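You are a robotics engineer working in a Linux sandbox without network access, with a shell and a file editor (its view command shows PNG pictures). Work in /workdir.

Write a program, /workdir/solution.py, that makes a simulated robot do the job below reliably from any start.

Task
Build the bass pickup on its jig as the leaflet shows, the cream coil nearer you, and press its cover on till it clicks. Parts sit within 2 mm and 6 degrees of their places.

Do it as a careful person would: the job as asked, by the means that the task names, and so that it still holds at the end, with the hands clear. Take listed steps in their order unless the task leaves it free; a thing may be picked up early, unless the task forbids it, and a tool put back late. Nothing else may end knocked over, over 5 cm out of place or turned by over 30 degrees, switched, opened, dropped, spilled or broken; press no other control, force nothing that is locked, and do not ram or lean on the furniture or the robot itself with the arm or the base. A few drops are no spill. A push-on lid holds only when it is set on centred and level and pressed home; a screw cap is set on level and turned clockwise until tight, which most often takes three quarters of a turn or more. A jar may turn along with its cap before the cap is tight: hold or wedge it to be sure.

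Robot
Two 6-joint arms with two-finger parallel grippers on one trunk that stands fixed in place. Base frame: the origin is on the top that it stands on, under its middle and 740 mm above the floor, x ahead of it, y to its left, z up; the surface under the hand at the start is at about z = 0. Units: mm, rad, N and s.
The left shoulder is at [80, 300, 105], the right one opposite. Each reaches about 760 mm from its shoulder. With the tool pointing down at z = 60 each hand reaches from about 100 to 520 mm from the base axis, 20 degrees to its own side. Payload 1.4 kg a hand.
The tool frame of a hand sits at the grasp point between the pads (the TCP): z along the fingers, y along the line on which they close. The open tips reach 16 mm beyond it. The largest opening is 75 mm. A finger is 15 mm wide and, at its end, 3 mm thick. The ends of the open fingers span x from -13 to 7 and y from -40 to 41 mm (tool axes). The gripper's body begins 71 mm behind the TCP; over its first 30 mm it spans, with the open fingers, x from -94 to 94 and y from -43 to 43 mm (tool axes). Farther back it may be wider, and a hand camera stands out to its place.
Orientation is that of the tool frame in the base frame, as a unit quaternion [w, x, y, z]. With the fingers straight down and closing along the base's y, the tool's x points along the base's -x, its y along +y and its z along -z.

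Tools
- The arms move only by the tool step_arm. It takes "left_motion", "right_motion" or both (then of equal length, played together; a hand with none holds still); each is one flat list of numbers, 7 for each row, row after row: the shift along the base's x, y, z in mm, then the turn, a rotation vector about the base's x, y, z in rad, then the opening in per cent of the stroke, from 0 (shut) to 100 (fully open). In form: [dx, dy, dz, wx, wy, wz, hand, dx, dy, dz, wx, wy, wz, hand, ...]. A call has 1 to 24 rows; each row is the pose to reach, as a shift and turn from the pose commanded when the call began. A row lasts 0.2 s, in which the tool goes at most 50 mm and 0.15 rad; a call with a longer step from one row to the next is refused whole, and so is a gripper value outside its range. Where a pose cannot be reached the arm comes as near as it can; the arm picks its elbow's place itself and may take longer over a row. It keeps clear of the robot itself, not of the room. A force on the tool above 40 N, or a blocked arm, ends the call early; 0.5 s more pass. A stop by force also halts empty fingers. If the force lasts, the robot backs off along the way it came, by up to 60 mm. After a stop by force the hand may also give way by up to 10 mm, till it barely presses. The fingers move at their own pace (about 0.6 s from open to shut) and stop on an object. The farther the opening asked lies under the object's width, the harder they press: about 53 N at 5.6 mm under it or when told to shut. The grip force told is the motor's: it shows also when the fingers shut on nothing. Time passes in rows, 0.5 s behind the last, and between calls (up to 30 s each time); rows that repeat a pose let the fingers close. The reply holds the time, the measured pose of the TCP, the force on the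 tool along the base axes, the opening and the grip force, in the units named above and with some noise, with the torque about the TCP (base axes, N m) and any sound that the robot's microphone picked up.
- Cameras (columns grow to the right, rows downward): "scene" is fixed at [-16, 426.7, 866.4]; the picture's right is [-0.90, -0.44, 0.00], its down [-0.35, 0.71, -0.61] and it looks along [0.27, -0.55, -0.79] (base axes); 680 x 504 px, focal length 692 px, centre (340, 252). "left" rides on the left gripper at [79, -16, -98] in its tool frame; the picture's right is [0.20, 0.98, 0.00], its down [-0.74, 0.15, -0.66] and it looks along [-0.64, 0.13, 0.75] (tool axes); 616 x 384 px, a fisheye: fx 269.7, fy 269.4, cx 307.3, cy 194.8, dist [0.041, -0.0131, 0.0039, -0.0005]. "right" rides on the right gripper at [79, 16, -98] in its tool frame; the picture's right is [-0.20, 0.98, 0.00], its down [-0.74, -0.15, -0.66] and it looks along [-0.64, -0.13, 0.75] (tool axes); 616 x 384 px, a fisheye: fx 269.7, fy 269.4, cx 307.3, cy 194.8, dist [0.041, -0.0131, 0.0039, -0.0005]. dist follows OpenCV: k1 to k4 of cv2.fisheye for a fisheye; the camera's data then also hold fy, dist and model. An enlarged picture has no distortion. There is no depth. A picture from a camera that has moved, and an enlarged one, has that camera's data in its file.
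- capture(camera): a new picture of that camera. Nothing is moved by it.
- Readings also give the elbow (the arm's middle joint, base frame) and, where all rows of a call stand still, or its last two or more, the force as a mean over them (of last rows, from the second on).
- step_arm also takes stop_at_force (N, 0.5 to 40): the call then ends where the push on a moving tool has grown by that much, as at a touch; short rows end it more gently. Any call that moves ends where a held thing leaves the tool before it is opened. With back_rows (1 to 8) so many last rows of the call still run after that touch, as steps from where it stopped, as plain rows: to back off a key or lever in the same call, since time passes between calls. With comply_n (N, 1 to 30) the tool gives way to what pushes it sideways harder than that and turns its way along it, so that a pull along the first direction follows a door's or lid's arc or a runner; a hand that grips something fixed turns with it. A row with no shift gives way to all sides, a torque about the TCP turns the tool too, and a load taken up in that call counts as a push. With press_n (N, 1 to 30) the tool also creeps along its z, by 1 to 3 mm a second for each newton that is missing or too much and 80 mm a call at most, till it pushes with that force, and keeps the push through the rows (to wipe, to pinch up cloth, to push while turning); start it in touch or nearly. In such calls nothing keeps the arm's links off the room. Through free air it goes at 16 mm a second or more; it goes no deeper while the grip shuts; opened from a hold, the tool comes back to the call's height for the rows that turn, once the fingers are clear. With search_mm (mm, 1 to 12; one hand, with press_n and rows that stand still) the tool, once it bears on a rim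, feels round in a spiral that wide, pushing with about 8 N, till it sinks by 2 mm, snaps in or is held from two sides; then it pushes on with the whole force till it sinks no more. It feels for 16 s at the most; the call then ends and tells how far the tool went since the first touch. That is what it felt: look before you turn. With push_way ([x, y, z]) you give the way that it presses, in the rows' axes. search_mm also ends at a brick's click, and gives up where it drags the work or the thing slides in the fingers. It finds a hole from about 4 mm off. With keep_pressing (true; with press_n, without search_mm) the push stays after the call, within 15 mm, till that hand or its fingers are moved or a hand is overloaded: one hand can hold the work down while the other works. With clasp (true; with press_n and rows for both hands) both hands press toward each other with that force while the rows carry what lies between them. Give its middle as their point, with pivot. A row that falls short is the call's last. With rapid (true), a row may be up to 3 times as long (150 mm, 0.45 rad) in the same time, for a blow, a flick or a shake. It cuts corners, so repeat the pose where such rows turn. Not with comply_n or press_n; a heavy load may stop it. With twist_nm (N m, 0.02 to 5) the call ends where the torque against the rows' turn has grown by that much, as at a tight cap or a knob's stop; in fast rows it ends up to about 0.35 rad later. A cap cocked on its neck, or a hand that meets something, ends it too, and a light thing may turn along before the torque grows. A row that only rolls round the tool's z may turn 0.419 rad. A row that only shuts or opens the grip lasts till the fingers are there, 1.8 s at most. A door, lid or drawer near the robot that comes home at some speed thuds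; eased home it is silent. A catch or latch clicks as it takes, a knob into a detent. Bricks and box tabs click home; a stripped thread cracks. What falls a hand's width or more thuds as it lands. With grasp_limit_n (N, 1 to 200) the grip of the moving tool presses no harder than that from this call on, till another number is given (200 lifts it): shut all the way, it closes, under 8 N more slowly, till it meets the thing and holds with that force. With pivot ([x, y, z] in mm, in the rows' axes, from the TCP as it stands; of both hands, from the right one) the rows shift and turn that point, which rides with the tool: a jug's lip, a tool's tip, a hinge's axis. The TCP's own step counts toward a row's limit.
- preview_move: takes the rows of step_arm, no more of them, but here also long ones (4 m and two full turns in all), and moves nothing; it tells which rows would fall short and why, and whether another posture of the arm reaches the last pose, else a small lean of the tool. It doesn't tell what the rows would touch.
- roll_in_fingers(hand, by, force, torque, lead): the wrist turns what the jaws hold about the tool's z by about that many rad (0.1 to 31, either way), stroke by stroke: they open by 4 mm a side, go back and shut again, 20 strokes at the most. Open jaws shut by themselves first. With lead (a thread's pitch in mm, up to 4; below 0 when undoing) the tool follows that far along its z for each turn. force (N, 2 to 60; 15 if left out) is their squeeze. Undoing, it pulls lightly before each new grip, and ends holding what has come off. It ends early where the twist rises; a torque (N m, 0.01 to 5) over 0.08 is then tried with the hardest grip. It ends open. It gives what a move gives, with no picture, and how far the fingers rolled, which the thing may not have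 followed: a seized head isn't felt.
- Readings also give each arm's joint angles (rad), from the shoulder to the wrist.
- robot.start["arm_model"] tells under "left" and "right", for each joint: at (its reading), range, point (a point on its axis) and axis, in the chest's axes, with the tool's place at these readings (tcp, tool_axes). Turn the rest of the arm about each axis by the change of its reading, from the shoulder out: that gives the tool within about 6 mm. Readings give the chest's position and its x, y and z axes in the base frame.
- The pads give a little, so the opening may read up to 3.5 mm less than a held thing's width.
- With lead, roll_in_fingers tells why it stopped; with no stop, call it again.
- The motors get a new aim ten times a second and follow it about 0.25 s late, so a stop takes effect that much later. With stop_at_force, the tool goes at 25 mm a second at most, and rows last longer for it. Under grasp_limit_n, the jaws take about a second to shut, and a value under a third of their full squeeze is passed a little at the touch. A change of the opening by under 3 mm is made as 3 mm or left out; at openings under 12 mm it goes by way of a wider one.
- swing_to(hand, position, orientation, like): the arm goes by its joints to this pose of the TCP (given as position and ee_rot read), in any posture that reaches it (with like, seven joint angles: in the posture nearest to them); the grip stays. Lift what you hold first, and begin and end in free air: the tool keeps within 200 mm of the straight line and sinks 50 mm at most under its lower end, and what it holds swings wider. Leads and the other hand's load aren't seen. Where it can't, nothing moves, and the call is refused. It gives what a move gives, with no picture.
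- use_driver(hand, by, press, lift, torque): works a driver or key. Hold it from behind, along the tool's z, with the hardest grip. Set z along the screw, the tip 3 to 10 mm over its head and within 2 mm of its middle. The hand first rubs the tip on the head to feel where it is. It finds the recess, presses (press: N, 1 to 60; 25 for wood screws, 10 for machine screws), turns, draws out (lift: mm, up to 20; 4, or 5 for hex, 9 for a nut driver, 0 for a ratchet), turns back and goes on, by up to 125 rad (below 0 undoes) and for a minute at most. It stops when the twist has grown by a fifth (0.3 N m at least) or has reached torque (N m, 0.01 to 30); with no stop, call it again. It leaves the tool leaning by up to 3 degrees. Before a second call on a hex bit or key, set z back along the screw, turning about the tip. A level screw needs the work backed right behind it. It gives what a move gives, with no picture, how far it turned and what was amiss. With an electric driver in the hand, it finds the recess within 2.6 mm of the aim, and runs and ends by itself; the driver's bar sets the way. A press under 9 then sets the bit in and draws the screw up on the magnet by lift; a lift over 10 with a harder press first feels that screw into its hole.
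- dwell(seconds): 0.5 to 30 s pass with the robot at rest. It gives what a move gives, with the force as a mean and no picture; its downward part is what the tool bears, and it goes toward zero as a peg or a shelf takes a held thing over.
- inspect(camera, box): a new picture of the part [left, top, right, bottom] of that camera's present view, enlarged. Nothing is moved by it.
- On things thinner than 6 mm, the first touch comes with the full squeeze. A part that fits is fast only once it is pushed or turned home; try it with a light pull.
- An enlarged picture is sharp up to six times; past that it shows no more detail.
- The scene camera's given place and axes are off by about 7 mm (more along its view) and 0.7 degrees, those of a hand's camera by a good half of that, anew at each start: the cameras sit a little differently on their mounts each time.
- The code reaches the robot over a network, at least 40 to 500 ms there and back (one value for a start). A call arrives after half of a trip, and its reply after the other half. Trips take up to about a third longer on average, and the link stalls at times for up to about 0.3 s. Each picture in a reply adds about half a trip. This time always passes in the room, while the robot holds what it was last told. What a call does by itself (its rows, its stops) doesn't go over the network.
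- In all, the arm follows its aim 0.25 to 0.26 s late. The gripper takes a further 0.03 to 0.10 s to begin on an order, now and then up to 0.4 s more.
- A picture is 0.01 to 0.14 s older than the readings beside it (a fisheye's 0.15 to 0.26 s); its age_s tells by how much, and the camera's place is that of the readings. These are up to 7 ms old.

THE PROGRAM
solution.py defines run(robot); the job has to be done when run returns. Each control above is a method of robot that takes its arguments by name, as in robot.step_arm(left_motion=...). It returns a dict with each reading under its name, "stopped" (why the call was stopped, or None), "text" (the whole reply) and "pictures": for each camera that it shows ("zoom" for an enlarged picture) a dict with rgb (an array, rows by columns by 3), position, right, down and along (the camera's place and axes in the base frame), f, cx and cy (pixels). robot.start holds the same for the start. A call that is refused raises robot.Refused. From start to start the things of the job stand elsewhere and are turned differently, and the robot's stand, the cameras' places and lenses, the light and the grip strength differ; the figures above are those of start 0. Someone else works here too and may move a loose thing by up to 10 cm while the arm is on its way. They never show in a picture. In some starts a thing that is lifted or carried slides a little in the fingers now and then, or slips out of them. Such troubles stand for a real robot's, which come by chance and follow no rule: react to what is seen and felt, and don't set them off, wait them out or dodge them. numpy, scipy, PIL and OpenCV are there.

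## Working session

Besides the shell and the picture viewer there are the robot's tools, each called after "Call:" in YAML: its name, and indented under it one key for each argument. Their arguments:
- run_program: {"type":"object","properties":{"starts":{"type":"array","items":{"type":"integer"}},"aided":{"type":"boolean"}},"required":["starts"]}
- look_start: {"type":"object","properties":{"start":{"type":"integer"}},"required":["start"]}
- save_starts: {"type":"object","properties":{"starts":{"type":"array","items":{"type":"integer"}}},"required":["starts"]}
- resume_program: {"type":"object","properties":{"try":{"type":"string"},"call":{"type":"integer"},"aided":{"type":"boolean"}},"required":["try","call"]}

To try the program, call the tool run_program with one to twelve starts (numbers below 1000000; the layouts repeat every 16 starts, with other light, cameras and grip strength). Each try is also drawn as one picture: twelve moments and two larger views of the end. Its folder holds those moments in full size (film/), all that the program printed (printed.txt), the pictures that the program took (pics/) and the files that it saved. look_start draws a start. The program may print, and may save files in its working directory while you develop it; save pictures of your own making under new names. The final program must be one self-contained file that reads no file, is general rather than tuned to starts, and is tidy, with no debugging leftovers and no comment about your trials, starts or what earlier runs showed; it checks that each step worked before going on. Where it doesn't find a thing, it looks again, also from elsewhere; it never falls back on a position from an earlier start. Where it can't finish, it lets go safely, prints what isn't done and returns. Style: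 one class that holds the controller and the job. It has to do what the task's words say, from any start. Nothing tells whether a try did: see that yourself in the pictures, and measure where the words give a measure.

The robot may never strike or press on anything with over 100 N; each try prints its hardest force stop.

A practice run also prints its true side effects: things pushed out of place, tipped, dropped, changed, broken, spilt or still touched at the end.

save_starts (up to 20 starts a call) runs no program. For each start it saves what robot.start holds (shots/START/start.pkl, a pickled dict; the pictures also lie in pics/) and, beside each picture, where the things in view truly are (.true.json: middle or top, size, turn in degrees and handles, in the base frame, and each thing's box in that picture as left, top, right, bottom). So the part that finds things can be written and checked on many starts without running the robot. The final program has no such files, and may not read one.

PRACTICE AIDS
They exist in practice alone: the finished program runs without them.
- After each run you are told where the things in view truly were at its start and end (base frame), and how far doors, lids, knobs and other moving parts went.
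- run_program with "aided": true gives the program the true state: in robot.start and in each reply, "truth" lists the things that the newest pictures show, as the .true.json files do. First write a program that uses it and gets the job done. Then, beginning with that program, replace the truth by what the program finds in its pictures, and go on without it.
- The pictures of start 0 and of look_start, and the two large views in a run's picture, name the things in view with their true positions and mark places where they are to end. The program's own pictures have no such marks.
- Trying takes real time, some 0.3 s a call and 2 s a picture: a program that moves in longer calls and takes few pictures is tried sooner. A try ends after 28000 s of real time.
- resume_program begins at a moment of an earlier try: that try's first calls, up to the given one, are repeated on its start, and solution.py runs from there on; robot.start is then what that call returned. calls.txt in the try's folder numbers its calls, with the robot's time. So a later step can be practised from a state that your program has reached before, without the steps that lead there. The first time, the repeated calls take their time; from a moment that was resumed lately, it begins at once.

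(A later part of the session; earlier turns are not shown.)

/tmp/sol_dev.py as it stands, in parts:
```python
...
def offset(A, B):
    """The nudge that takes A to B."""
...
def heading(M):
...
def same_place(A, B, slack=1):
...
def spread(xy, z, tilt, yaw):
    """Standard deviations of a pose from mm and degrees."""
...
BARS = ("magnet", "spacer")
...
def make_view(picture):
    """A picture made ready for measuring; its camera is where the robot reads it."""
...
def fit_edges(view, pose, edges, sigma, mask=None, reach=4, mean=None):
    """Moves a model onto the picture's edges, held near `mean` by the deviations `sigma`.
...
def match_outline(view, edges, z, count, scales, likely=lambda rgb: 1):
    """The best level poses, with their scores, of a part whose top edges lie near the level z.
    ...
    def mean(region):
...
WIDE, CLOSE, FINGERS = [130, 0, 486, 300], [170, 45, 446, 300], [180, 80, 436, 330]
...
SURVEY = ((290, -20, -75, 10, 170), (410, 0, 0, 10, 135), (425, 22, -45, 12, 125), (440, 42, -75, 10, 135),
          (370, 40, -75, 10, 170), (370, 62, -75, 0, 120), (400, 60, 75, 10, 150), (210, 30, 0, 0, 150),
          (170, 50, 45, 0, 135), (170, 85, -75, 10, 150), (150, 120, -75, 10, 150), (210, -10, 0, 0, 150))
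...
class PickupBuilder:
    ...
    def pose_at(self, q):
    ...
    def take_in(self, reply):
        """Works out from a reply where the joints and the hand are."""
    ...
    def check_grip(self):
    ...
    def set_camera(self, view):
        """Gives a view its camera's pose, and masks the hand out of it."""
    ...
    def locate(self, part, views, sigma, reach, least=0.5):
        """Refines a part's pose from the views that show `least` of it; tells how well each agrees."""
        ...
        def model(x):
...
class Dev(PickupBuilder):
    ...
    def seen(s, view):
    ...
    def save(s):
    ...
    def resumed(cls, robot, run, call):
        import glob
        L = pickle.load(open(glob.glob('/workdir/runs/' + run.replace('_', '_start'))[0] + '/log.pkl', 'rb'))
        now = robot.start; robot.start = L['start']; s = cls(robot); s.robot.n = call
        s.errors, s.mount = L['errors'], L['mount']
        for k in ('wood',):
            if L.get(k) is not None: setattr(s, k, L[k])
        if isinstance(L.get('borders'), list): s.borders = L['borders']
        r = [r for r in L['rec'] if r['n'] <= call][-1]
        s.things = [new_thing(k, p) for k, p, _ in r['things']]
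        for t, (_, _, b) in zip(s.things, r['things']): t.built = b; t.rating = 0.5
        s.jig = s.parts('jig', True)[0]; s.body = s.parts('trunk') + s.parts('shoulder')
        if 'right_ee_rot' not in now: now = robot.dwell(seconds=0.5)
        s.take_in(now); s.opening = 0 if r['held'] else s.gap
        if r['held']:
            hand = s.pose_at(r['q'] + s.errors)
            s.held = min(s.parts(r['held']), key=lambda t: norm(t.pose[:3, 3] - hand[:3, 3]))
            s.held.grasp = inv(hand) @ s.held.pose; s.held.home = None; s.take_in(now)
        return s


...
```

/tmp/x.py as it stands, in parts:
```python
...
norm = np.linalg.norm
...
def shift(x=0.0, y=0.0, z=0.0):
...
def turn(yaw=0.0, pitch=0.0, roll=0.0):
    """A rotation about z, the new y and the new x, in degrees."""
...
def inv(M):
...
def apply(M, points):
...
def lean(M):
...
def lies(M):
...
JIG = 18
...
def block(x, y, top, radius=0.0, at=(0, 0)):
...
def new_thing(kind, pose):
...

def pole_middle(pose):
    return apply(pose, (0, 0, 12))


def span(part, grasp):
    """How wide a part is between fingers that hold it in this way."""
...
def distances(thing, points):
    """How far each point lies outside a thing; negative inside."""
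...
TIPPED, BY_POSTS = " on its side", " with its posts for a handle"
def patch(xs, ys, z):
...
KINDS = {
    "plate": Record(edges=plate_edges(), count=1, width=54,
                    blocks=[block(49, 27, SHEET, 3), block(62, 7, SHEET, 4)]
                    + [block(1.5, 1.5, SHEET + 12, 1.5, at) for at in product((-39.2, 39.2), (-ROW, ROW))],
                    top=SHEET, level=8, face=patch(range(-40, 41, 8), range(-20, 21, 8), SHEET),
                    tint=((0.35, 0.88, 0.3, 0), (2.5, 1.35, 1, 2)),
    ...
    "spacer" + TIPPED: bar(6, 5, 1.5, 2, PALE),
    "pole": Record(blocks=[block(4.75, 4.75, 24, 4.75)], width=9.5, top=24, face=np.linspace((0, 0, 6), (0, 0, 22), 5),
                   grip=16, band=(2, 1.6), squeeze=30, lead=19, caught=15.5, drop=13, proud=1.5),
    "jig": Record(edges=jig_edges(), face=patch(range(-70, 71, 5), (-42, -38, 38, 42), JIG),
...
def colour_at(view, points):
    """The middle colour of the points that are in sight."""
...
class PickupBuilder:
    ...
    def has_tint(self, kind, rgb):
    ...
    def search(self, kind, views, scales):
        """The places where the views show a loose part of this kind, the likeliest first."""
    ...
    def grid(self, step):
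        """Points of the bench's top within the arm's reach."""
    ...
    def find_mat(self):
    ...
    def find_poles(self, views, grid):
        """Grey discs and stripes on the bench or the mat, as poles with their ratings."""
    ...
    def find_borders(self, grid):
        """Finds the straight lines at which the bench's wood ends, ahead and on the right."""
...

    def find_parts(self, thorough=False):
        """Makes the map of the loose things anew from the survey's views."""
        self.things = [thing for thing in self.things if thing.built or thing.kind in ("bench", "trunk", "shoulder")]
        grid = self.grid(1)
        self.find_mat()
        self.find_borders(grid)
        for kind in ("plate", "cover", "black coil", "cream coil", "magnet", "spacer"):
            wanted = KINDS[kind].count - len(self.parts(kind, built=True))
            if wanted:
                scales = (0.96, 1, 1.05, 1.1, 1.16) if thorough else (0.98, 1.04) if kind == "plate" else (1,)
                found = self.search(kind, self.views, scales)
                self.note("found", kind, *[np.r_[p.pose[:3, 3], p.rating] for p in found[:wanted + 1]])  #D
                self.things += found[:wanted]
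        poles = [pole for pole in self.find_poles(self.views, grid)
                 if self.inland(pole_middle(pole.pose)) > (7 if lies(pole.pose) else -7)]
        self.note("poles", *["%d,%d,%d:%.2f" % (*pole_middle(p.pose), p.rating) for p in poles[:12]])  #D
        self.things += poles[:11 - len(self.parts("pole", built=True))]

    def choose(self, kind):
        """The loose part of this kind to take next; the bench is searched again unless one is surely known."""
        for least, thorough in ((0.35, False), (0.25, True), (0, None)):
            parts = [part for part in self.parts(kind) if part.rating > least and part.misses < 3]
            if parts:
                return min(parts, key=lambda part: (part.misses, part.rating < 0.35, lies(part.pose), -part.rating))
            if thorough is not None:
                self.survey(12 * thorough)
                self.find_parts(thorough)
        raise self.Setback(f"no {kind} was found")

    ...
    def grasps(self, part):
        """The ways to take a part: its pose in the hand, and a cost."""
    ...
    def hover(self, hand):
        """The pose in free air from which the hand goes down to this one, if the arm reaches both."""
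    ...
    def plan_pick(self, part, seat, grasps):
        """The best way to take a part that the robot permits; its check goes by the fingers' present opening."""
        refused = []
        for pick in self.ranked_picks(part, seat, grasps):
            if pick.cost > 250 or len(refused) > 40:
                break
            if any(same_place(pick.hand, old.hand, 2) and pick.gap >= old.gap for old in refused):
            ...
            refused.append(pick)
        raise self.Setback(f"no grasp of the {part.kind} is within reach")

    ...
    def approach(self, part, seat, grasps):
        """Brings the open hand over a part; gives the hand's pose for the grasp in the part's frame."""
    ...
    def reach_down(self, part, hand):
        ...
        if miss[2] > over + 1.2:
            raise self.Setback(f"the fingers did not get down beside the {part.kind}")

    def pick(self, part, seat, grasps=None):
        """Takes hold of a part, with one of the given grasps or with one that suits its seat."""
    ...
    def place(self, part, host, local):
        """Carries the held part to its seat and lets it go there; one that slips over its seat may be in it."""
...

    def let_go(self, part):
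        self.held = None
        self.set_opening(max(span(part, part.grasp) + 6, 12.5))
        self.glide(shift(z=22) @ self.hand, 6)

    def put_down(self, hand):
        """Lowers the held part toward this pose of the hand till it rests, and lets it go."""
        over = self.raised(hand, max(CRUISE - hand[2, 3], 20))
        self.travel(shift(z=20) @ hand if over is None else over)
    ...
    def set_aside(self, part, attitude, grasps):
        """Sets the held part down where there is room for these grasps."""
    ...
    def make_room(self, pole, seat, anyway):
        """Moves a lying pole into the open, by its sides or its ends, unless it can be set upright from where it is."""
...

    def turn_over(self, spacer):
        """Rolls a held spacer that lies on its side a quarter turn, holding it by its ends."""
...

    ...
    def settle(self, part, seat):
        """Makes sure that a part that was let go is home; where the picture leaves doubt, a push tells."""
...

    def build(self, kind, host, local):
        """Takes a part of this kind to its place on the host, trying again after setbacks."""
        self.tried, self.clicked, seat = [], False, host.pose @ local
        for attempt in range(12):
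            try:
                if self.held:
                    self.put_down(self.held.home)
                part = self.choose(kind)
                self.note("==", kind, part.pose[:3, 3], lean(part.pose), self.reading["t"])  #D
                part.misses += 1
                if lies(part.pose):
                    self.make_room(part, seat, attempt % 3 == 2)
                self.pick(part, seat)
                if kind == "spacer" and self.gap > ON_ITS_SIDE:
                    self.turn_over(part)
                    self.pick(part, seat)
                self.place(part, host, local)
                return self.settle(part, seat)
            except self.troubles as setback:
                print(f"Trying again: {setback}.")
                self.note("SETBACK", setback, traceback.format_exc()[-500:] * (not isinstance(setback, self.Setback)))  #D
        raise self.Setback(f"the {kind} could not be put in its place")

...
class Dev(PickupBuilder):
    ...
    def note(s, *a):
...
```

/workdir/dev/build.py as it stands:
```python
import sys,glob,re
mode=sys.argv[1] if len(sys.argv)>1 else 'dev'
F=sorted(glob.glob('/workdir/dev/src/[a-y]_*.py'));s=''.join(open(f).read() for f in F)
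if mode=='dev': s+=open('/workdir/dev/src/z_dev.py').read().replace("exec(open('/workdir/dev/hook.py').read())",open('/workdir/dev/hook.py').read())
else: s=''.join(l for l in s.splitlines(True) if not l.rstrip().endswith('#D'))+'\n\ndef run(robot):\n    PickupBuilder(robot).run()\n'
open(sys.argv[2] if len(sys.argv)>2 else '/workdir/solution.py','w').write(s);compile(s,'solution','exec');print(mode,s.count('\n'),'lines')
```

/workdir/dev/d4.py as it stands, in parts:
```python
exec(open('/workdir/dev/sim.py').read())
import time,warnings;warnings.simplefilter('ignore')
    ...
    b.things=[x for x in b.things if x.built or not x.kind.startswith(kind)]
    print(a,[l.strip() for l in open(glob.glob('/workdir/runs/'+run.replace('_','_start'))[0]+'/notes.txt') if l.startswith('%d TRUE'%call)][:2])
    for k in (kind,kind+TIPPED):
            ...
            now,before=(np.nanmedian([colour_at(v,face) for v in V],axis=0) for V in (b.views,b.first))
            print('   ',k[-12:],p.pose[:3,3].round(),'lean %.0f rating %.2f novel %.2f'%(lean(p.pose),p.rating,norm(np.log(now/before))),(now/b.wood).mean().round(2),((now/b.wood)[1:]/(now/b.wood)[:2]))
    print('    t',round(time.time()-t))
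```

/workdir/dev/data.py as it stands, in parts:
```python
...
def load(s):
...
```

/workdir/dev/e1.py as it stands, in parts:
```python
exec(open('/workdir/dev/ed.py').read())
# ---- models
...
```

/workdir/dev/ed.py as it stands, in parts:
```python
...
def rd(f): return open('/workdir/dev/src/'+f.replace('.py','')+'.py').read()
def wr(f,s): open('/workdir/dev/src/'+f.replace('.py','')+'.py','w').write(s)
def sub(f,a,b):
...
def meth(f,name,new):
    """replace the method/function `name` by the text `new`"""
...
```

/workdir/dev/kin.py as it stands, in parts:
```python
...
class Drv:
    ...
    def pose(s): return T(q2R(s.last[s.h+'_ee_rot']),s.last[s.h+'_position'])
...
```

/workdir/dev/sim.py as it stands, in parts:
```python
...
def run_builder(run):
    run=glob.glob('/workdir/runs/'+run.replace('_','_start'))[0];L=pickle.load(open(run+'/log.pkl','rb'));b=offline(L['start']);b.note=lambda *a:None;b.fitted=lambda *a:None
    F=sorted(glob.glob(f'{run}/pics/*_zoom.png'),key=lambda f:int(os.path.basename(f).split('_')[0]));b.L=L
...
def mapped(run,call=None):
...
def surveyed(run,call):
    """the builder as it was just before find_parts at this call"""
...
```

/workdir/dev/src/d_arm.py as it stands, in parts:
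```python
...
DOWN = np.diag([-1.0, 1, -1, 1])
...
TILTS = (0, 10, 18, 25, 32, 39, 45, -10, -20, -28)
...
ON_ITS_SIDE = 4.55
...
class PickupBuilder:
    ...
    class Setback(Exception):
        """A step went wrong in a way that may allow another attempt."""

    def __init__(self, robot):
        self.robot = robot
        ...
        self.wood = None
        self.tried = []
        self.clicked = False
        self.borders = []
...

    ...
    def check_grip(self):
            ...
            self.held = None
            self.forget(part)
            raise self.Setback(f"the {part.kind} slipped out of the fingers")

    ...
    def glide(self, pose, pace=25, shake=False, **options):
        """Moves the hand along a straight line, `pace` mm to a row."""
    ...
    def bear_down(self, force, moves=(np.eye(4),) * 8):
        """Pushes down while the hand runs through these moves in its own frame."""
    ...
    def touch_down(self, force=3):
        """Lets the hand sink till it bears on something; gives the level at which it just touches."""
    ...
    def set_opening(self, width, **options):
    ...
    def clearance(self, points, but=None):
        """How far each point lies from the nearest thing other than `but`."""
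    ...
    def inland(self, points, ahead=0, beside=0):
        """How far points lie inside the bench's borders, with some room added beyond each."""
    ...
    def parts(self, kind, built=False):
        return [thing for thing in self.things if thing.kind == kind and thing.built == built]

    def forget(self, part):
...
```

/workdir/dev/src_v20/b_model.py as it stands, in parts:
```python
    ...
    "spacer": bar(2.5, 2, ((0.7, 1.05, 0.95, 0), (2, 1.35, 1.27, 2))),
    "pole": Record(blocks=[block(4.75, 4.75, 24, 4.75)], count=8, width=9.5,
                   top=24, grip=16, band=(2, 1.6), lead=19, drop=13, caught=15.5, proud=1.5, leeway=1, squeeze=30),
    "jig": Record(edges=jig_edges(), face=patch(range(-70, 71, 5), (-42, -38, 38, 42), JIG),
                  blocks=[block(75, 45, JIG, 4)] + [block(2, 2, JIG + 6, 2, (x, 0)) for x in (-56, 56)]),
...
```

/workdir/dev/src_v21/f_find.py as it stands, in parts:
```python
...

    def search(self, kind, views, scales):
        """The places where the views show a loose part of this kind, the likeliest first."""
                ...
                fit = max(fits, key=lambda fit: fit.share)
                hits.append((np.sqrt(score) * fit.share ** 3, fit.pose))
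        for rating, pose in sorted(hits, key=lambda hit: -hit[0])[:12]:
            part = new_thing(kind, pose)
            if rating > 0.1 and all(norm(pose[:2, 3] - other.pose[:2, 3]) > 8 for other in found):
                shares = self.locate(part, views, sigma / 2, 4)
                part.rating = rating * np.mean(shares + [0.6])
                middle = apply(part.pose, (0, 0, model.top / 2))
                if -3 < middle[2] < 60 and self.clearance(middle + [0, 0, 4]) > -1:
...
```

```bash
cd /workdir; cat > dev/e2.py <<'EOF'
exec(open('/workdir/dev/ed.py').read())
sub('b_model','''def pole_middle(pose):''','''def plain(kind):
    """The name of a kind of part, however it lies or is held."""
    return kind.replace(TIPPED, "").replace(BY_POSTS, "")


def same_part(one, other):
    first, second = (apply(part.pose, KINDS[part.kind].blocks[0][:3]) for part in (one, other))
    return plain(one.kind) == plain(other.kind) and norm((first - second) * [1, 1, 0.6]) < 8


def pole_middle(pose):''')
sub('d_arm','''    def __init__(self, robot):''','''    class Blocked(Setback):
        """The fingers did not get at a part."""

    def __init__(self, robot):''')
sub('d_arm','''        self.tried = []
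''','''        self.first = None
        self.lost = []
        self.tried = []
''')
sub('d_arm','''            self.forget(part)
            raise self.Setback(f"the {part.kind} slipped''','''            self.lose(part)
            for other in self.parts(part.kind):
                other.rating = 0
            raise self.Setback(f"the {part.kind} slipped''')
sub('d_arm','''if thing.kind == kind and thing.built == built]''','''if plain(thing.kind) == plain(kind) and thing.built == built]''')
wr('d_arm',rd('d_arm').rstrip('\n')+'''

    def lose(self, part):
        """Strikes a part off the map and remembers where it was thought to be."""
        self.forget(part)
        self.lost.append(new_thing(part.kind, part.pose))

''')
meth('f_find','find_parts','''
    def doubts(self, part):
        """Counts the reasons to take a find for a look-alike: its colour, that it was there all along, past failures."""
        face = apply(part.pose, KINDS[part.kind].face)
        now, before = (np.ma.median(np.ma.masked_invalid([colour_at(view, face) for view in views]), axis=0).filled(1)
                       for views in (self.views, self.first.views))
        scenery = norm(np.log(now / before)) < 0.28 and not any(same_part(part, old) for old in self.first.things)
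        off_colour = part.kind != "pole" and not self.has_tint(part.kind, now)
        self.note("  doubts", part.kind, part.pose[:3, 3], part.rating, norm(np.log(now / before)), scenery, off_colour) if part.rating > 0.3 else 0  #D
        return sum([scenery, off_colour] + [same_part(part, old) for old in self.lost])

    def find_loose(self, kind, thorough):
        """The loose parts of a kind, the likeliest first; one that was lost may lie on its side or on other things."""
        lost = any(plain(part.kind) == kind for part in self.lost)
        if kind == "pole":
            found = [pole for pole in self.find_poles(self.views, self.grid(1))
                     if self.inland(pole_middle(pole.pose)) > (7 if lies(pole.pose) else -7)]
        else:
            scales = (0.96, 1, 1.05, 1.1, 1.16) if thorough or lost else (0.98, 1.04) if kind == "plate" else (1,)
            found = self.search(kind, self.views, scales)
            if lost and kind + TIPPED in KINDS:
                found += self.search(kind + TIPPED, self.views, scales)
        for part in found if lost else ():
            part.rating *= 0.6 ** self.doubts(part)
        found.sort(key=lambda part: -part.rating)
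        return [part for k, part in enumerate(found) if not any(same_part(part, other) for other in found[:k])]

    def find_parts(self, thorough=False):
        """Makes the map of the loose things anew from the survey's views."""
        self.things = [thing for thing in self.things if thing.built or thing.kind in ("bench", "trunk", "shoulder")]
        self.find_mat()
        self.find_borders(self.grid(1))
        for kind in ("plate", "cover", "black coil", "cream coil", "magnet", "spacer", "pole"):
            wanted = KINDS[kind].count - len(self.parts(kind, built=True))
            if wanted:
                found = self.find_loose(kind, thorough)
                self.note("found", kind, *["%s%d,%d,%d:%.2f" % ("T" * (p.kind != kind), *apply(p.pose, KINDS[p.kind].blocks[0][:3]), p.rating) for p in found[:wanted + 2]])  #D
                self.things += found[:wanted + 3 * (kind == "pole")]
        self.first = self.first or Record(views=self.views, things=[new_thing(t.kind, t.pose) for t in self.things
                                                                    if t.rating > 0.3])
''')
sub('b_model','''"pole": Record(blocks=[block(4.75, 4.75, 24, 4.75)], width=9.5, top=24, face=np.linspace((0, 0, 6), (0, 0, 22), 5),
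                   grip=16, band=(2, 1.6), squeeze=30, lead=19, caught=15.5, drop=13, proud=1.5),''',
'''"pole": Record(blocks=[block(4.75, 4.75, 24, 4.75)], count=8, width=9.5,
                   top=24, face=np.linspace((0, 0, 6), (0, 0, 22), 5),
                   grip=16, band=(2, 1.6), squeeze=30, lead=19, caught=15.5, drop=13, proud=1.5),''')
sub('f_find','''                return min(parts, key=lambda part: (part.misses, part.rating < 0.35, lies(part.pose), -part.rating))
''','''                return min(parts, key=lambda part: (part.misses, part.rating < 0.35, not self.on_jig(part),
                                                    lies(part.pose), -part.rating))
''')
sub('f_find','''    def choose(self, kind):''','''    def on_jig(self, part):
        return distances(self.jig, np.r_[part.pose[:2, 3], JIG / 2]) < 0

    def choose(self, kind):''')
sub('f_find','''            self.forget(part)
            raise self.Setback(f"the {part.kind} is not where''','''            self.lose(part)
            raise self.Setback(f"the {part.kind} is not where''')
sub('g_job','raise self.Setback(f"no grasp of','raise self.Blocked(f"no grasp of')
sub('h_hand','''            self.forget(part)
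            raise self.Setback(f"the {part.kind} was not felt''','''            self.lose(part)
            raise self.Setback(f"the {part.kind} was not felt''')
sub('h_hand','raise self.Setback(f"the fingers did not get down','raise self.Blocked(f"the fingers did not get down')
sub('h_hand','''            self.forget(part)
            raise self.Setback(f"the fingers did not close''','''            self.lose(part)
            raise self.Blocked(f"the fingers did not close''')
sub('h_hand','''            self.forget(part)
            raise self.Setback(f"the {part.kind} does not show in its seat''','''            self.lose(part)
            raise self.Setback(f"the {part.kind} does not show in its seat''')
sub('h_hand','''                self.forget(part)
                raise self.Setback(f"the {part.kind} is not felt''','''                self.lose(part)
                raise self.Setback(f"the {part.kind} is not felt''')
meth('h_hand','let_go','''
    def let_go(self, part):
        """Opens the fingers and draws them off upward, along their faces."""
        self.held = None
        self.set_opening(max(span(part, part.grasp) + 6, 12.5))
        across = self.hand[:3, 1]
        self.glide(shift(*22 * ((0, 0, 1) - across[2] * across)) @ self.hand, 6)
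''')
meth('h_hand','turn_over','''
    def drag_clear(self, part):
        """Presses the shut fingers on a part that they cannot get around, and drags it toward open ground."""
        x, y, z = KINDS[part.kind].blocks[0][3:6]
        tops = [(inv(shift(z=2 * z + 2) @ turn(yaw, -tilt) @ DOWN), 0) for yaw, tilt in product((0, 90), TILTS[:4])]
        grip = self.approach(part, None, tops)
        sides, margins = (apply(part.pose, patch(np.linspace(-x, x, 15), (-w, w), z + 1)) for w in (y, y + 9))

        def hindrance(way):
            passed = sides + np.linspace(0.2, 1, 5)[:, None, None] * way
            return (np.maximum(-self.clearance(passed, part), 0).sum() + 5 * np.sum(self.inland(sides + way) < 5)
                    + np.sum(self.clearance(margins + way, part) < 0) + norm(way) / 15
                    + 100 * (self.hover(shift(*way) @ part.pose @ grip) is None))

        way = min((length * turn(yaw)[:3, 0] for length in (15, 30, 45) for yaw in range(0, 360, 30)), key=hindrance)
        self.note("drag", way, hindrance(way), hindrance(0 * way))  #D
        self.set_opening(0)
        self.glide(shift(z=4) @ part.pose @ grip, 8)
        self.touch_down()
        start = self.hand
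        self.bear_down(5, [inv(start) @ shift(*way * min(k / 20, 1)) @ start for k in range(24)])
        part.pose = shift(*self.hand[:2, 3] - start[:2, 3]) @ part.pose
        self.glide(shift(z=15) @ self.hand, 6)

    def topple(self, part):
        """Sets a held part that stands on its side down aslant, so that it falls flat."""
        kind = KINDS[part.kind]
        aslant = turn(0, 0, 45) @ shift(y=kind.width / 2)
        self.set_aside(part, aslant, [])
        part.pose = part.pose @ inv(aslant) @ shift(y=-kind.top / 2)

    def turn_over(self, spacer):
        """Rolls a held spacer that lies on its side a quarter turn, holding it by its ends."""
        first, last = (inv(shift(0, -1, 3.6) @ turn(90, -tilt) @ DOWN) for tilt in (-30, 42))
        spacer.kind = "spacer" + TIPPED
        self.set_aside(spacer, np.eye(4), [first, last])
        self.pick(spacer, None, [(first, 0)])
        spot = spacer.pose
        self.put_down(spot @ inv(last))
        spacer.pose = spot

    def take(self, part, seat, stuck):
        """Gets a part into the fingers the right way up; one that is `stuck` has withstood the usual grasps."""
        if lies(part.pose):
            self.make_room(part, seat, stuck)
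        elif stuck and part.kind == "plate":
            part.kind += BY_POSTS
        elif stuck and part.kind != "pole":
            self.drag_clear(part)
        for _ in range(3):
            tipped = part.kind.endswith(TIPPED)
            self.pick(part, None if tipped else seat)
            if plain(part.kind) == "spacer" and self.gap > ON_ITS_SIDE:
                self.turn_over(part)
            elif not tipped:
                return
            elif plain(part.kind) == "spacer":
                self.put_down(part.home)
            else:
                self.topple(part)
            part.kind = plain(part.kind)
        raise self.Setback(f"the {part.kind} does not stay the right way up")
''')
meth('h_hand','build','''
    def build(self, kind, host, local):
        """Takes a part of this kind to its place on the host, trying again after setbacks."""
        self.tried, self.clicked, seat, blocked = [], False, host.pose @ local, 0
        for _ in range(15):
            try:
                if self.held:
                    self.put_down(self.held.home)
                part = self.choose(kind)
                self.note("==", part.kind, part.pose[:3, 3], lean(part.pose), self.reading["t"])  #D
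                part.misses += 1
                stuck, blocked = blocked > 1, blocked % 2
                self.take(part, seat, stuck)
                self.place(part, host, local)
                part.kind = kind
                return self.settle(part, seat)
            except self.troubles as setback:
                blocked += isinstance(setback, self.Blocked)
                print(f"Trying again: {setback}.")
                self.note("SETBACK", setback, traceback.format_exc()[-500:] * (not isinstance(setback, self.Setback)))  #D
        raise self.Setback(f"the {kind} could not be put in its place")
''')
EOF
python3 dev/e2.py && python3 dev/build.py dev /tmp/x.py; tail -c 400 dev/src/d_arm.py; grep -n "forget" dev/src/*.py
```

```text
dev 1989 lines
eturn [thing for thing in self.things if plain(thing.kind) == plain(kind) and thing.built == built]

    def forget(self, part):
        self.things = [thing for thing in self.things if thing is not part]

    def lose(self, part):
        """Strikes a part off the map and remembers where it was thought to be."""
        self.forget(part)
        self.lost.append(new_thing(part.kind, part.pose))

dev/src/d_arm.py:304:    def forget(self, part):
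dev/src/d_arm.py:309:        self.forget(part)
dev/src/f_find.py:203:            self.forget(part)
```

```bash
cd /workdir; cat > dev/hook_drop.py <<'EOF'
NAMES={'base plate':'plate','bar magnet':'magnet','maple spacer':'spacer','cream coil':'cream coil','black coil':'black coil','pole piece':'pole','pickup cover':'cover','pickup parts board':'mat'}
class Hook(Dev):
    """practice harness: lets parts fall during the carry to test the recovery"""
    def __init__(s,robot):
        s.fuse=None; s.true={}; s.dropped=None; s.surveys=0
        s.rng=np.random.default_rng(int('0'+''.join(c for c in os.getcwd().split('start')[-1] if c.isdigit()))+SEED)
        s.left={k:int(s.rng.random()<p)*n for k,p,n in PLAN}
        super().__init__(robot)
    def place(s,part,host,local):
        k=plain(part.kind); s.fuse=None
        if s.left.get(k) and (k!='pole' or s.rng.random()<0.6):
            s.left[k]-=1; s.fuse=int(s.rng.integers(2,12))
        try: return super().place(part,host,local)
        finally: s.fuse=None
    def play(s,poses,**o):
        if s.held and s.fuse is not None:
            if s.fuse>=len(poses)-1 and not o: s.fuse-=len(poses)-1
            elif o: s.fuse=None
            else:
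                k=s.fuse; s.fuse=None; part=s.held
                P=(poses[:k+2]+poses[:k+2][-1:]*3)[:24]
                rows=np.array(s.rows(s.pose_at(s.q),P)).reshape(-1,7)
                s.opening=min(75,span(part,part.grasp)+8)
                rows[min(k,22):,6]=s.opening/0.75
                s.take_in(s.robot.step_arm(right_motion=rows.ravel().tolist()))
                s.note('DROP',part.kind,part.pose[:3,3],s.reading['text'].count('thud'))
                s.dropped=plain(part.kind); s.surveys=0; s.true={}
                s.reading['text']+=' left the tool'; s.check_grip()
        return super().play(poses,**o)
    def look(s,box=WIDE):
        r=s.robot.inspect(camera="right",box=box)
        for t in r.get('truth',[]):
            if t['name'] in NAMES: s.true[(NAMES[t['name']],)+tuple(np.round(np.array(t['centre'][:2])/6))]=t
        view=make_view(r["pictures"]["zoom"]); view.q,view.gap=s.q,s.gap; s.set_camera(view); s.seen(view)
        return view
    def survey(s,aside=0):
        s.true={}; super().survey(aside)
    def find_parts(s,thorough=False):
        super().find_parts(thorough)
        if s.dropped:
            if s.dropped=='pole': s.note('TRUE pole',*['%d,%d,%d'%tuple(t['centre']) for k,t in s.true.items() if k[0]=='pole' and abs(t['centre'][2]-32)>1.2])
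            for k,t in s.true.items():
                if k[0]==s.dropped!='pole': s.note('TRUE',k[0],np.array(t['centre']),np.array(t['foot_top_z']),t['yaw'])
            s.surveys+=1
            if s.surveys>4: raise RuntimeError('harness: too many surveys')
    def build(s,*a):
        if a[0]=='pole' and len(s.parts('pole',True))>=POLES: return
        try:
            r=super().build(*a); s.surveys=0; return r
        finally: s.save()
SEED=1; POLES=8
PLAN=[('plate',.5,1),('magnet',.9,1),('spacer',.8,2),('black coil',.6,1),('cream coil',.6,1),('pole',1,3),('cover',.5,1)]
EOF
python3 - <<'EOF'
exec(open('/workdir/dev/ed.py').read())
sub('z_dev','''        if 'right_ee_rot' not in now''','''        F = sorted(glob.glob(glob.glob('/workdir/runs/' + run.replace('_', '_start'))[0] + '/pics/*_zoom.png'), key=lambda f: int(os.path.basename(f).split('_')[0]))
        V = []
        for f, x in list(zip(F, L['rec']))[:len(SURVEY)]:
            v = Record(rgb=cv2.GaussianBlur(cv2.imread(f)[:, :, ::-1].astype(np.float32), (0, 0), .6), f=x['f'], centre=x['centre'], mask=np.zeros((616, 616), np.uint8), q=x['q'], gap=x['gap'], n=x['n']); s.set_camera(v); V.append(v)
        s.first = Record(views=V, things=[new_thing(k, p) for k, p, _ in next(x for x in L['rec'] if len(x['things']) > 8)['things']])
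        if 'right_ee_rot' not in now''')
EOF
cat > dev/d5.py <<'EOF'
exec(open('/workdir/dev/sim.py').read())
import time,warnings;warnings.simplefilter('ignore')
for a in sys.argv[1:]:
    run,call,kind=a.split(':');call=int(call)
    b=surveyed(run,call);t=time.time()
    b.first=Record(views=b.first,things=[new_thing(k,p) for k,p,_ in next(x for x in b.L['rec'] if len(x['things'])>8)['things']])
    b.lost=[new_thing(kind,shift(z=500))];b.note=lambda *a:Dev.note(b,*a)
    b.things=[x for x in b.things if x.built or plain(x.kind)!=kind]
    print(a,[l.strip() for l in open(glob.glob('/workdir/runs/'+run.replace('_','_start'))[0]+'/notes.txt') if l.startswith('%d TRUE'%call)][:2])
    for p in b.find_loose(kind,False)[:int(os.environ.get('N',4))]:
        print('   ',p.kind,apply(p.pose,KINDS[p.kind].blocks[0][:3]).round(),'lean %.0f rating %.2f'%(lean(p.pose),p.rating))
    print('    t',round(time.time()-t))
EOF
python3 dev/d5.py 037_45:257:spacer "037_33:394:cream coil"
```

```text
037_45:257:spacer ['257 TRUE spacer [ 411. -127.   11.] [ 8. 13.] -93.00', '257 TRUE spacer [ 389. -129.   11.] [ 8. 13.] -110.00']
0   doubts spacer [ 394.69 -138.2    16.74] 0.51 0.19 True True
0   doubts spacer [ 379.88 -121.43   25.79] 0.51 0.22 True True
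0   doubts spacer [557.62   9.39  28.18] 0.41 0.03 True False
0   doubts spacer [ 364.06 -144.93   27.24] 0.39 0.18 True True
0   doubts spacer [391.93 164.32  28.08] 0.34 0.10 True False
0   doubts spacer [281.6   14.54   3.76] 0.34 1.01 False True
0   doubts spacer [ 370.77 -291.     14.26] 0.33 0.04 True True
0   doubts spacer on its side [ 405.04 -131.13   11.47] 0.60 1.23 False False
0   doubts spacer on its side [558.04   9.47  28.39] 0.51 0.08 True False
0   doubts spacer on its side [ 396.26 -136.8    15.44] 0.46 0.12 True True
0   doubts spacer on its side [ 402.04 -124.97   19.38] 0.46 0.72 False False
0   doubts spacer on its side [ 382.28 -129.09   20.24] 0.44 0.14 True True
0   doubts spacer on its side [ 379.05 -123.23   23.22] 0.41 0.39 False True
0   doubts spacer on its side [ 224.44 -176.     12.37] 0.37 0.08 True True
0   doubts spacer on its side [ 369.2  -141.91   22.42] 0.37 0.72 False False
0   doubts spacer on its side [ 385.47 -144.75   26.44] 0.36 0.18 True True
    spacer on its side [ 405. -131.   14.] lean 11 rating 0.60
    spacer on its side [ 401. -125.   22.] lean 15 rating 0.46
    spacer on its side [ 369. -142.   25.] lean 6 rating 0.37
    spacer on its side [559.   9.  31.] lean 18 rating 0.31
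    t 17
037_33:394:cream coil ['394 TRUE cream coil [339. -46.  11.] [ 0. 22.] -79.00']
0   doubts cream coil on its side [336.14 -45.62  -1.63] 0.73 0.49 False False
0   doubts cream coil on its side [355.35 123.31  -8.26] 0.34 0.04 True False
0   doubts cream coil on its side [341.13 -41.34  -7.34] 0.33 0.61 False False
0   doubts cream coil on its side [371.78 121.85  -7.42] 0.30 0.01 True False
    cream coil on its side [336. -46.   9.] lean 3 rating 0.73
    cream coil on its side [356. 124.   3.] lean 4 rating 0.21
    cream coil on its side [372. 122.   4.] lean 3 rating 0.18
    cream coil on its side [340. 129.  -0.] lean 0 rating 0.18
    t 17
```

```bash
cd /workdir; cat dev/show.py | head -40; python3 - <<'EOF'
import pickle
L=pickle.load(open('/workdir/runs/037_start45/log.pkl','rb'))
print([r['n'] for r in L['rec'] if 225<r['n']<=257])
EOF
```

```text
# show.py RUN n[:x0,y0,x1,y1] ... [-raw] [-sSIZE]  -> v/s.png
import sys,glob,pickle,json,os
exec(''.join(open(f'/workdir/dev/src/{n}.py').read() for n in('a_head','b_model','c_vision')))
def picfile(run,n): return sorted(glob.glob(f'{run}/pics/*_zoom.png'),key=lambda f:int(os.path.basename(f).split('_')[0]))[n]
def tile(run,arg,size,raw,L):
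    n,_,box=arg.partition(':');i=max(k for k,r in enumerate(L['rec']) if r['n']<=int(n));r=L['rec'][i];im=cv2.imread(picfile(run,i))
    b=[int(x) for x in box.split(',')] if box else [0,0,616,616];k=size/(b[2]-b[0])
    im=cv2.resize(im[b[1]:b[3],b[0]:b[2]],None,fx=k,fy=k,interpolation=cv2.INTER_CUBIC if k>1 else cv2.INTER_AREA);best={}
    for f in r['fits']:
        if f[0] not in best or f[4]>best[f[0]][4]: best[f[0]]=f
    hand=None
    for kind,cam,p0,p1,share,count,E in ([] if raw else best.values()):
        v=Record(camera=cam,f=r['f'],centre=r['centre'],mask=np.zeros((616,616),np.uint8));v.mask=masked(v,[apply(cam@inv(L['mount']),x) for x in hand_bodies(r['gap'])])
        for p in visible_edges(v,p1,E.astype(float),v.mask)[2]: cv2.circle(im,tuple(np.rint(((p+.5-b[:2])*k-.5)*16).astype(int)),14,(0,255,0) if kind=='build' else (0,0,255),-1,cv2.LINE_AA,4)
    cv2.putText(im,os.path.basename(run)[-7:]+' %d '%r['n']+' '.join('%s %.2f'%(k[:5],f[4]) for k,f in best.items()),(3,14),0,.45,(0,255,255),1);return cv2.resize(im,(size,size))
if __name__=='__main__':
    raw='-raw' in sys.argv;size=int(([a[2:] for a in sys.argv if a.startswith('-s')]+[400])[0]);T=[];box=''
    for a in sys.argv[1:]:
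        if a.startswith('-b'): box=':'+a[2:] if a[2:] else ''
        elif a.startswith('-'): pass
        elif '_' in a: run=glob.glob('/workdir/runs/'+a.replace('_','_start'))[0];L=pickle.load(open(run+'/log.pkl','rb'))
        else: T.append(tile(run,a if ':' in a else a+box,size,raw,L))
    w=min(len(T),1600//size);T+=[T[0]*0]*(-len(T)%w);cv2.imwrite('/workdir/v/s.png',np.vstack([np.hstack(T[i:i+w]) for i in range(0,len(T),w)]))
[231, 235, 237, 239, 241, 243, 245, 247, 249, 251, 253, 255, 257]
```

```bash
cd /workdir; python3 dev/show.py 037_45 -s520 -raw 237 239 241 243 245 247
```

```text
(no output)
```

View /workdir/v/s.png

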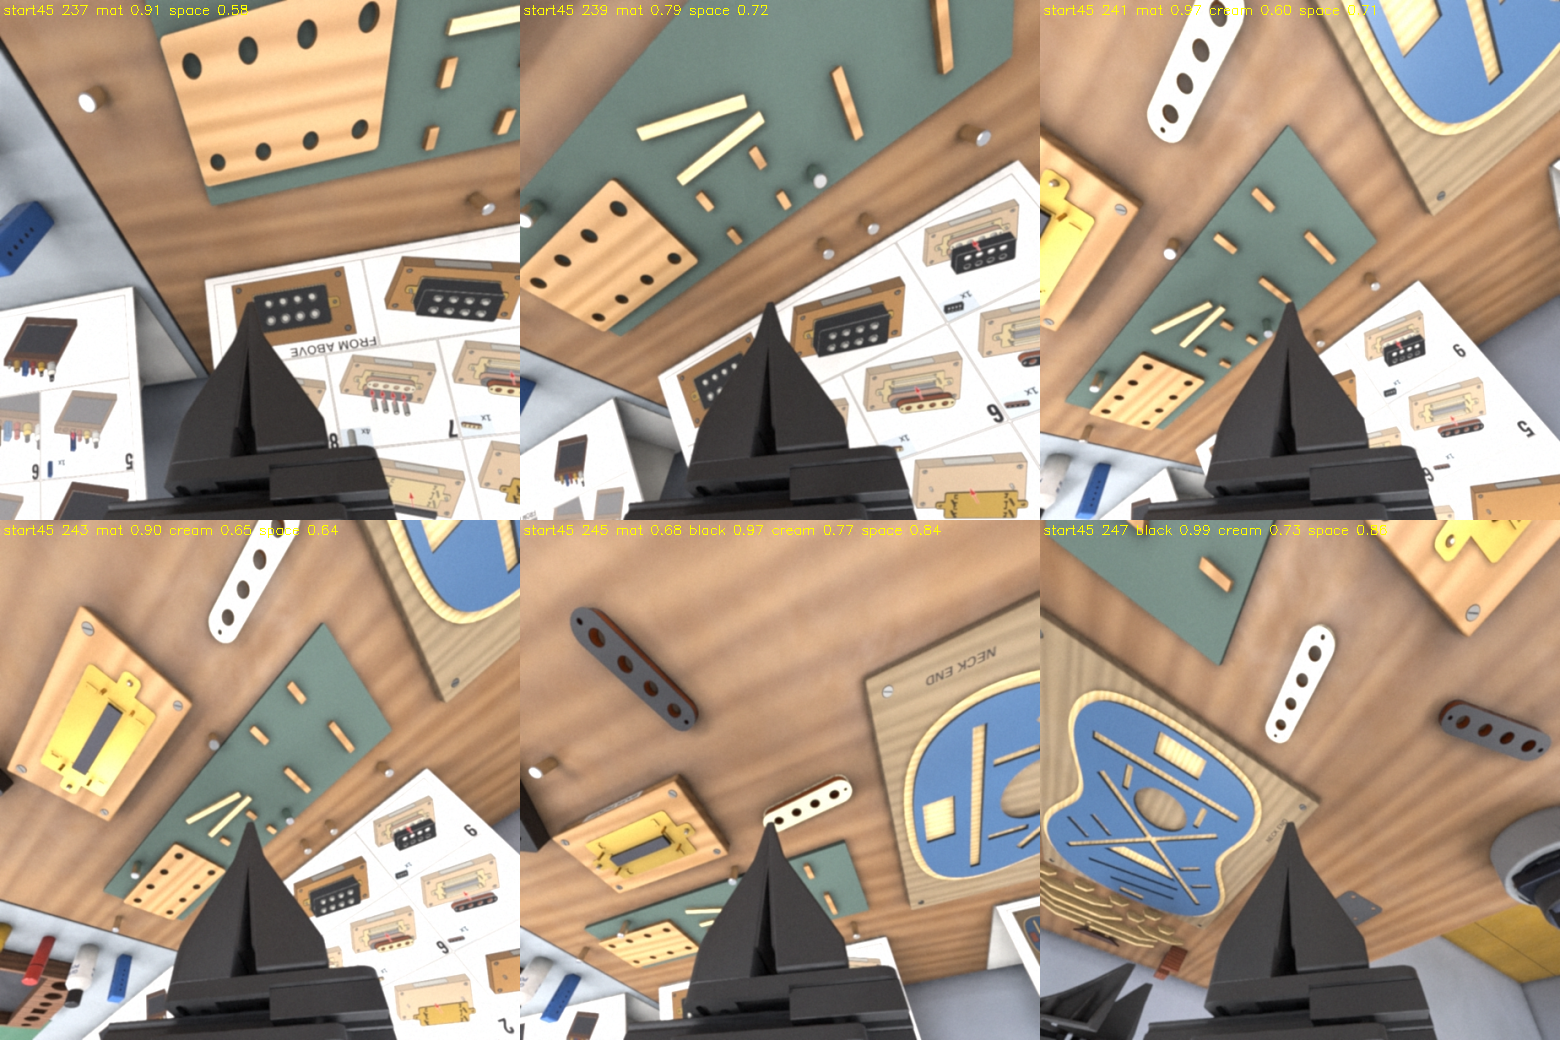

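```bash
cd /workdir; cat > dev/e3.py <<'EOF'
exec(open('/workdir/dev/ed.py').read())
sub('f_find','''    def search(self, kind, views, scales):''','''    def air_under(self, kind, pose):
        return self.clearance(apply(pose, KINDS[kind].face * [1, 1, 0]))

    def resting(self, kind, pose, eye):
        """The level pose on the same line of sight at which a part lies on what is beneath it."""
        height = KINDS[kind].top
        ray = apply(pose, (0, 0, height)) - eye
        poses = [shift(*eye + ray * (z + height - eye[2]) / ray[2]) @ turn(heading(pose)) @ shift(z=-height)
                 for z in range(45, -1, -1)]
        return next((pose for pose in poses if np.median(self.air_under(kind, pose)) < 0.5), poses[-1])

    def search(self, kind, views, scales):''')
sub('f_find','''                hits.append((np.sqrt(score) * fit.share ** 3, fit.pose))
        for rating, pose in sorted(hits, key=lambda hit: -hit[0])[:12]:
''','''                hits.append((np.sqrt(score) * fit.share ** 3, fit.pose))
                if len(scales) > 3:
                    flat = self.resting(kind, pose, view.camera[:3, 3])
                    fit = fit_edges(view, flat, model.edges, spread(4, 1.5, 1, 3))
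                    hits.append((np.sqrt(score) * fit.share ** 3, fit.pose))
        for rating, pose in sorted(hits, key=lambda hit: -hit[0])[:24 if len(scales) > 3 else 12]:
''')
sub('f_find','''        return sum([scenery, off_colour] + [''','''        afloat = part.kind != "pole" and self.air_under(part.kind, part.pose).min() > 6
        return sum([scenery, off_colour, afloat] + [''')
EOF
python3 dev/e3.py; python3 dev/d5.py 037_45:257:spacer "037_33:394:cream coil"
```

```text
037_45:257:spacer ['257 TRUE spacer [ 411. -127.   11.] [ 8. 13.] -93.00', '257 TRUE spacer [ 389. -129.   11.] [ 8. 13.] -110.00']
0   doubts spacer [ 394.69 -138.2    16.74] 0.51 0.19 True True
0   doubts spacer [ 379.88 -121.43   25.79] 0.51 0.22 True True
0   doubts spacer [ 216.04 -179.31   17.85] 0.44 0.07 True False
0   doubts spacer [557.62   9.39  28.18] 0.41 0.03 True False
0   doubts spacer [ 364.06 -144.93   27.24] 0.39 0.18 True True
0   doubts spacer [395.13 310.09  28.4 ] 0.37 0.35 False True
0   doubts spacer [391.93 164.32  28.08] 0.34 0.10 True False
0   doubts spacer [281.6   14.54   3.76] 0.34 1.01 False True
0   doubts spacer [ 370.77 -291.     14.26] 0.33 0.04 True True
0   doubts spacer [550.02   4.65  37.89] 0.33 0.11 True False
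0   doubts spacer [345.09 119.03  16.15] 0.32 0.50 False True
0   doubts spacer [311.96 208.46  46.58] 0.32 0.48 False True
0   doubts spacer on its side [ 382.59 -133.72    8.71] 0.74 1.20 False False
0   doubts spacer on its side [ 405.04 -131.13   11.47] 0.60 1.23 False False
0   doubts spacer on its side [558.04   9.47  28.39] 0.51 0.08 True False
0   doubts spacer on its side [ 396.26 -136.8    15.44] 0.46 0.12 True True
0   doubts spacer on its side [ 402.04 -124.97   19.38] 0.46 0.72 False False
0   doubts spacer on its side [ 379.05 -123.23   23.22] 0.41 0.39 False True
0   doubts spacer on its side [395.99 310.9   28.47] 0.38 0.32 False True
0   doubts spacer on its side [ 216.35 -174.22   13.86] 0.37 0.06 True False
0   doubts spacer on its side [ 224.44 -176.     12.37] 0.37 0.08 True True
0   doubts spacer on its side [ 369.2  -141.91   22.42] 0.37 0.72 False False
0   doubts spacer on its side [ 385.47 -144.75   26.44] 0.36 0.18 True True
0   doubts spacer on its side [308.46 186.52   6.69] 0.36 0.16 True True
0   doubts spacer on its side [404.35 183.33   7.93] 0.34 0.09 True True
    spacer on its side [ 382. -134.   11.] lean 3 rating 0.74
    spacer on its side [ 405. -131.   14.] lean 11 rating 0.60
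    spacer on its side [ 401. -125.   22.] lean 15 rating 0.28
    spacer [ 216. -179.   21.] lean 1 rating 0.26
    t 22
037_33:394:cream coil ['394 TRUE cream coil [339. -46.  11.] [ 0. 22.] -79.00']
0   doubts cream coil on its side [336.14 -45.62  -1.63] 0.73 0.49 False False
0   doubts cream coil on its side [336.99 -53.44   1.08] 0.52 0.64 False False
0   doubts cream coil on its side [355.35 123.31  -8.26] 0.34 0.04 True False
0   doubts cream coil on its side [341.13 -41.34  -7.34] 0.33 0.61 False False
0   doubts cream coil on its side [327.39 116.87  -0.69] 0.32 0.03 True False
0   doubts cream coil on its side [371.78 121.85  -7.42] 0.30 0.01 True False
    cream coil on its side [336. -46.   9.] lean 3 rating 0.73
    cream coil on its side [356. 124.   3.] lean 4 rating 0.21
    cream coil on its side [327. 117.  10.] lean 0 rating 0.19
    cream coil on its side [372. 122.   4.] lean 3 rating 0.18
    t 21
```

```bash
cd /workdir; cat > dev/e4.py <<'EOF'
exec(open('/workdir/dev/ed.py').read())
sub('b_model','''def pole_middle(pose):''','''def distinct(parts):
    """The likeliest find at each place, the best first."""
    parts = sorted(parts, key=lambda part: -part.rating)
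    return [part for k, part in enumerate(parts) if not any(same_part(part, other) for other in parts[:k])]


def pole_middle(pose):''')
meth('f_find','search','''
    def search(self, kind, views, scales):
        """The places where the views show a loose part of this kind, the likeliest first."""
        model, hits, found = KINDS[kind], [], []
        thorough = len(scales) > 3
        may_lean = thorough or kind == "plate"
        tilts = ((0, 0), (0, 12), (0, -12), (10, 0), (-10, 0)) if may_lean else ((0, 0),)
        sigma = spread(4, 6, 6 if may_lean else 2, 3)

        def likely(rgb):
            tinted = np.float32(self.has_tint(kind, cv2.GaussianBlur(rgb, (0, 0), 0.8)))
            return np.minimum(cv2.GaussianBlur(tinted, (0, 0), model.width / 4) / 0.4, 1)

        for view in views:
            peaks = [(score, pose) for score, pose in match_outline(view, model.edges, model.level, 20, scales, likely)
                     if score > 0.2 and self.has_tint(kind, colour_at(view, apply(pose, model.face)))
                     and self.inland(pose[:3, 3]) > -model.width / 2
                     and all(norm(pose[:2, 3] - other.pose[:2, 3]) > 15 for other in self.parts(kind, built=True))]
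            for score, pose in peaks[:2 + 2 * model.count]:
                fits = [max((fit_edges(view, pose @ turn(0, *tilt), model.edges, sigma) for tilt in tilts),
                            key=lambda fit: fit.share)]
                if thorough:
                    flat = self.resting(kind, pose, view.camera[:3, 3])
                    fits.append(fit_edges(view, flat, model.edges, spread(4, 1.5, 1, 3)))
                hits += [(np.sqrt(score) * fit.share ** 3, fit.pose) for fit in fits]
        for rating, pose in sorted(hits, key=lambda hit: -hit[0])[:24 if thorough else 12]:
            part = new_thing(kind, pose)
            if rating > 0.1 and not any(same_place(pose, other.pose) for other in found):
                shares = self.locate(part, views, sigma / 2, 4)
                part.rating = rating * np.mean(shares + [0.6])
                middle = apply(part.pose, (0, 0, model.top / 2))
                if -3 < middle[2] < 60 and self.clearance(middle + [0, 0, 4]) > -1:
                    found.append(part)
        return distinct(found)
''')
sub('f_find','''        found.sort(key=lambda part: -part.rating)
        return [part for k, part in enumerate(found) if not any(same_part(part, other) for other in found[:k])]
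''','''        return distinct(found)
''')
EOF
python3 dev/e4.py; python3 dev/d5.py 037_45:257:spacer "037_33:394:cream coil" | grep -v doubts
cat > dev/d6.py <<'EOF'
exec(open('/workdir/dev/sim.py').read())
import time,warnings;warnings.simplefilter('ignore')
# first surveys of finished runs: compare the map with the one the run made
for run in sys.argv[1:]:
    b=mapped(run);b.views=[b.view(i) for i in range(len(SURVEY))];b.note=lambda *a:None
    old=[new_thing(k,p) for k,p,_ in next(x for x in b.L['rec'] if len(x['things'])>8)['things']]
    b.things=[t for t in b.things if t.kind in('jig','bench','trunk','shoulder')];t=time.time();b.find_parts();o=[]
    for p in b.things:
        if p.kind in('jig','bench','trunk','shoulder','mat'): continue
        m=[q for q in old if same_part(p,q)]
        if not m: o.append('NEW %s %d,%d,%d %.2f'%(p.kind,*p.pose[:3,3],p.rating))
        elif p.kind!='pole':
            d=min(norm(offset(p.pose@turn(a),m[0].pose)*[1,1,1,40,40,40]) for a in(0,180))
            if d>1.5: o.append('%s %.1f z%.1f/%.1f l%.1f/%.1f'%(p.kind,d,p.pose[2,3],m[0].pose[2,3],lean(p.pose),lean(m[0].pose)))
    print(run,round(time.time()-t),len(b.things),len(old),o,flush=True)
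EOF
(python3 dev/d6.py 035_176 035_179 035_181 035_183 035_189 035_191 036_177 036_178 > /tmp/a.txt 2>&1 &) ; sleep 3; python3 dev/d6.py 036_180 036_182 036_184 036_185 036_186 036_187 036_188 036_190; cat /tmp/a.txt
```

```text
037_45:257:spacer ['257 TRUE spacer [ 411. -127.   11.] [ 8. 13.] -93.00', '257 TRUE spacer [ 389. -129.   11.] [ 8. 13.] -110.00']
    spacer on its side [ 382. -134.   11.] lean 3 rating 0.74
    spacer on its side [ 405. -131.   14.] lean 11 rating 0.60
    spacer on its side [ 401. -125.   22.] lean 15 rating 0.28
    spacer [ 216. -179.   21.] lean 1 rating 0.26
    t 21
037_33:394:cream coil ['394 TRUE cream coil [339. -46.  11.] [ 0. 22.] -79.00']
    cream coil on its side [336. -46.   9.] lean 3 rating 0.73
    cream coil on its side [356. 124.   3.] lean 4 rating 0.21
    cream coil on its side [327. 117.  10.] lean 0 rating 0.19
    cream coil on its side [372. 122.   4.] lean 3 rating 0.18
    t 23
036_180 28 23 23 []
036_182 26 23 23 []
036_184 23 23 23 []
036_185 23 23 23 []
036_186 25 23 23 []
036_187 25 23 23 []
036_188 25 23 23 []
036_190 24 23 23 []
035_176 28 23 23 []
035_179 28 23 23 ['NEW pole 488,-93,8 0.20']
035_181 23 23 23 []
035_183 24 23 23 []
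035_189 25 23 23 []
035_191 25 23 23 []
036_177 25 23 23 []
```

```bash
cd /workdir; cat > dev/e5.py <<'EOF'
exec(open('/workdir/dev/ed.py').read())
sub('f_find','''        may_lean = thorough or kind == "plate"
        tilts = ((0, 0), (0, 12), (0, -12), (10, 0), (-10, 0)) if may_lean else ((0, 0),)
        sigma = spread(4, 6, 6 if may_lean else 2, 3)
''','''        tilts, sigma = [(0, 0)], spread(4, 6, 2, 3)
        if thorough and plain(kind) in BARS:
            tilts, sigma = [(0, 0), (10, 0), (-10, 0)], sigma * [1, 1, 1, 0.5, 3, 1]
        elif thorough or kind == "plate":
            tilts, sigma = [(0, 0), (10, 0), (-10, 0), (0, 12), (0, -12)], sigma * [1, 1, 1, 3, 3, 1]
''')
EOF
python3 dev/e5.py; python3 dev/d5.py 037_45:257:spacer | grep -v doubts; cp dev/hook_drop.py dev/hook.py; python3 dev/build.py dev
```

```text
037_45:257:spacer ['257 TRUE spacer [ 411. -127.   11.] [ 8. 13.] -93.00', '257 TRUE spacer [ 389. -129.   11.] [ 8. 13.] -110.00']
    spacer on its side [ 383. -133.   11.] lean 2 rating 0.73
    spacer on its side [ 404. -131.   14.] lean 4 rating 0.48
    spacer [ 216. -179.   21.] lean 1 rating 0.26
    spacer on its side [ 400. -123.   25.] lean 4 rating 0.24
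    t 19
dev 2064 lines
```

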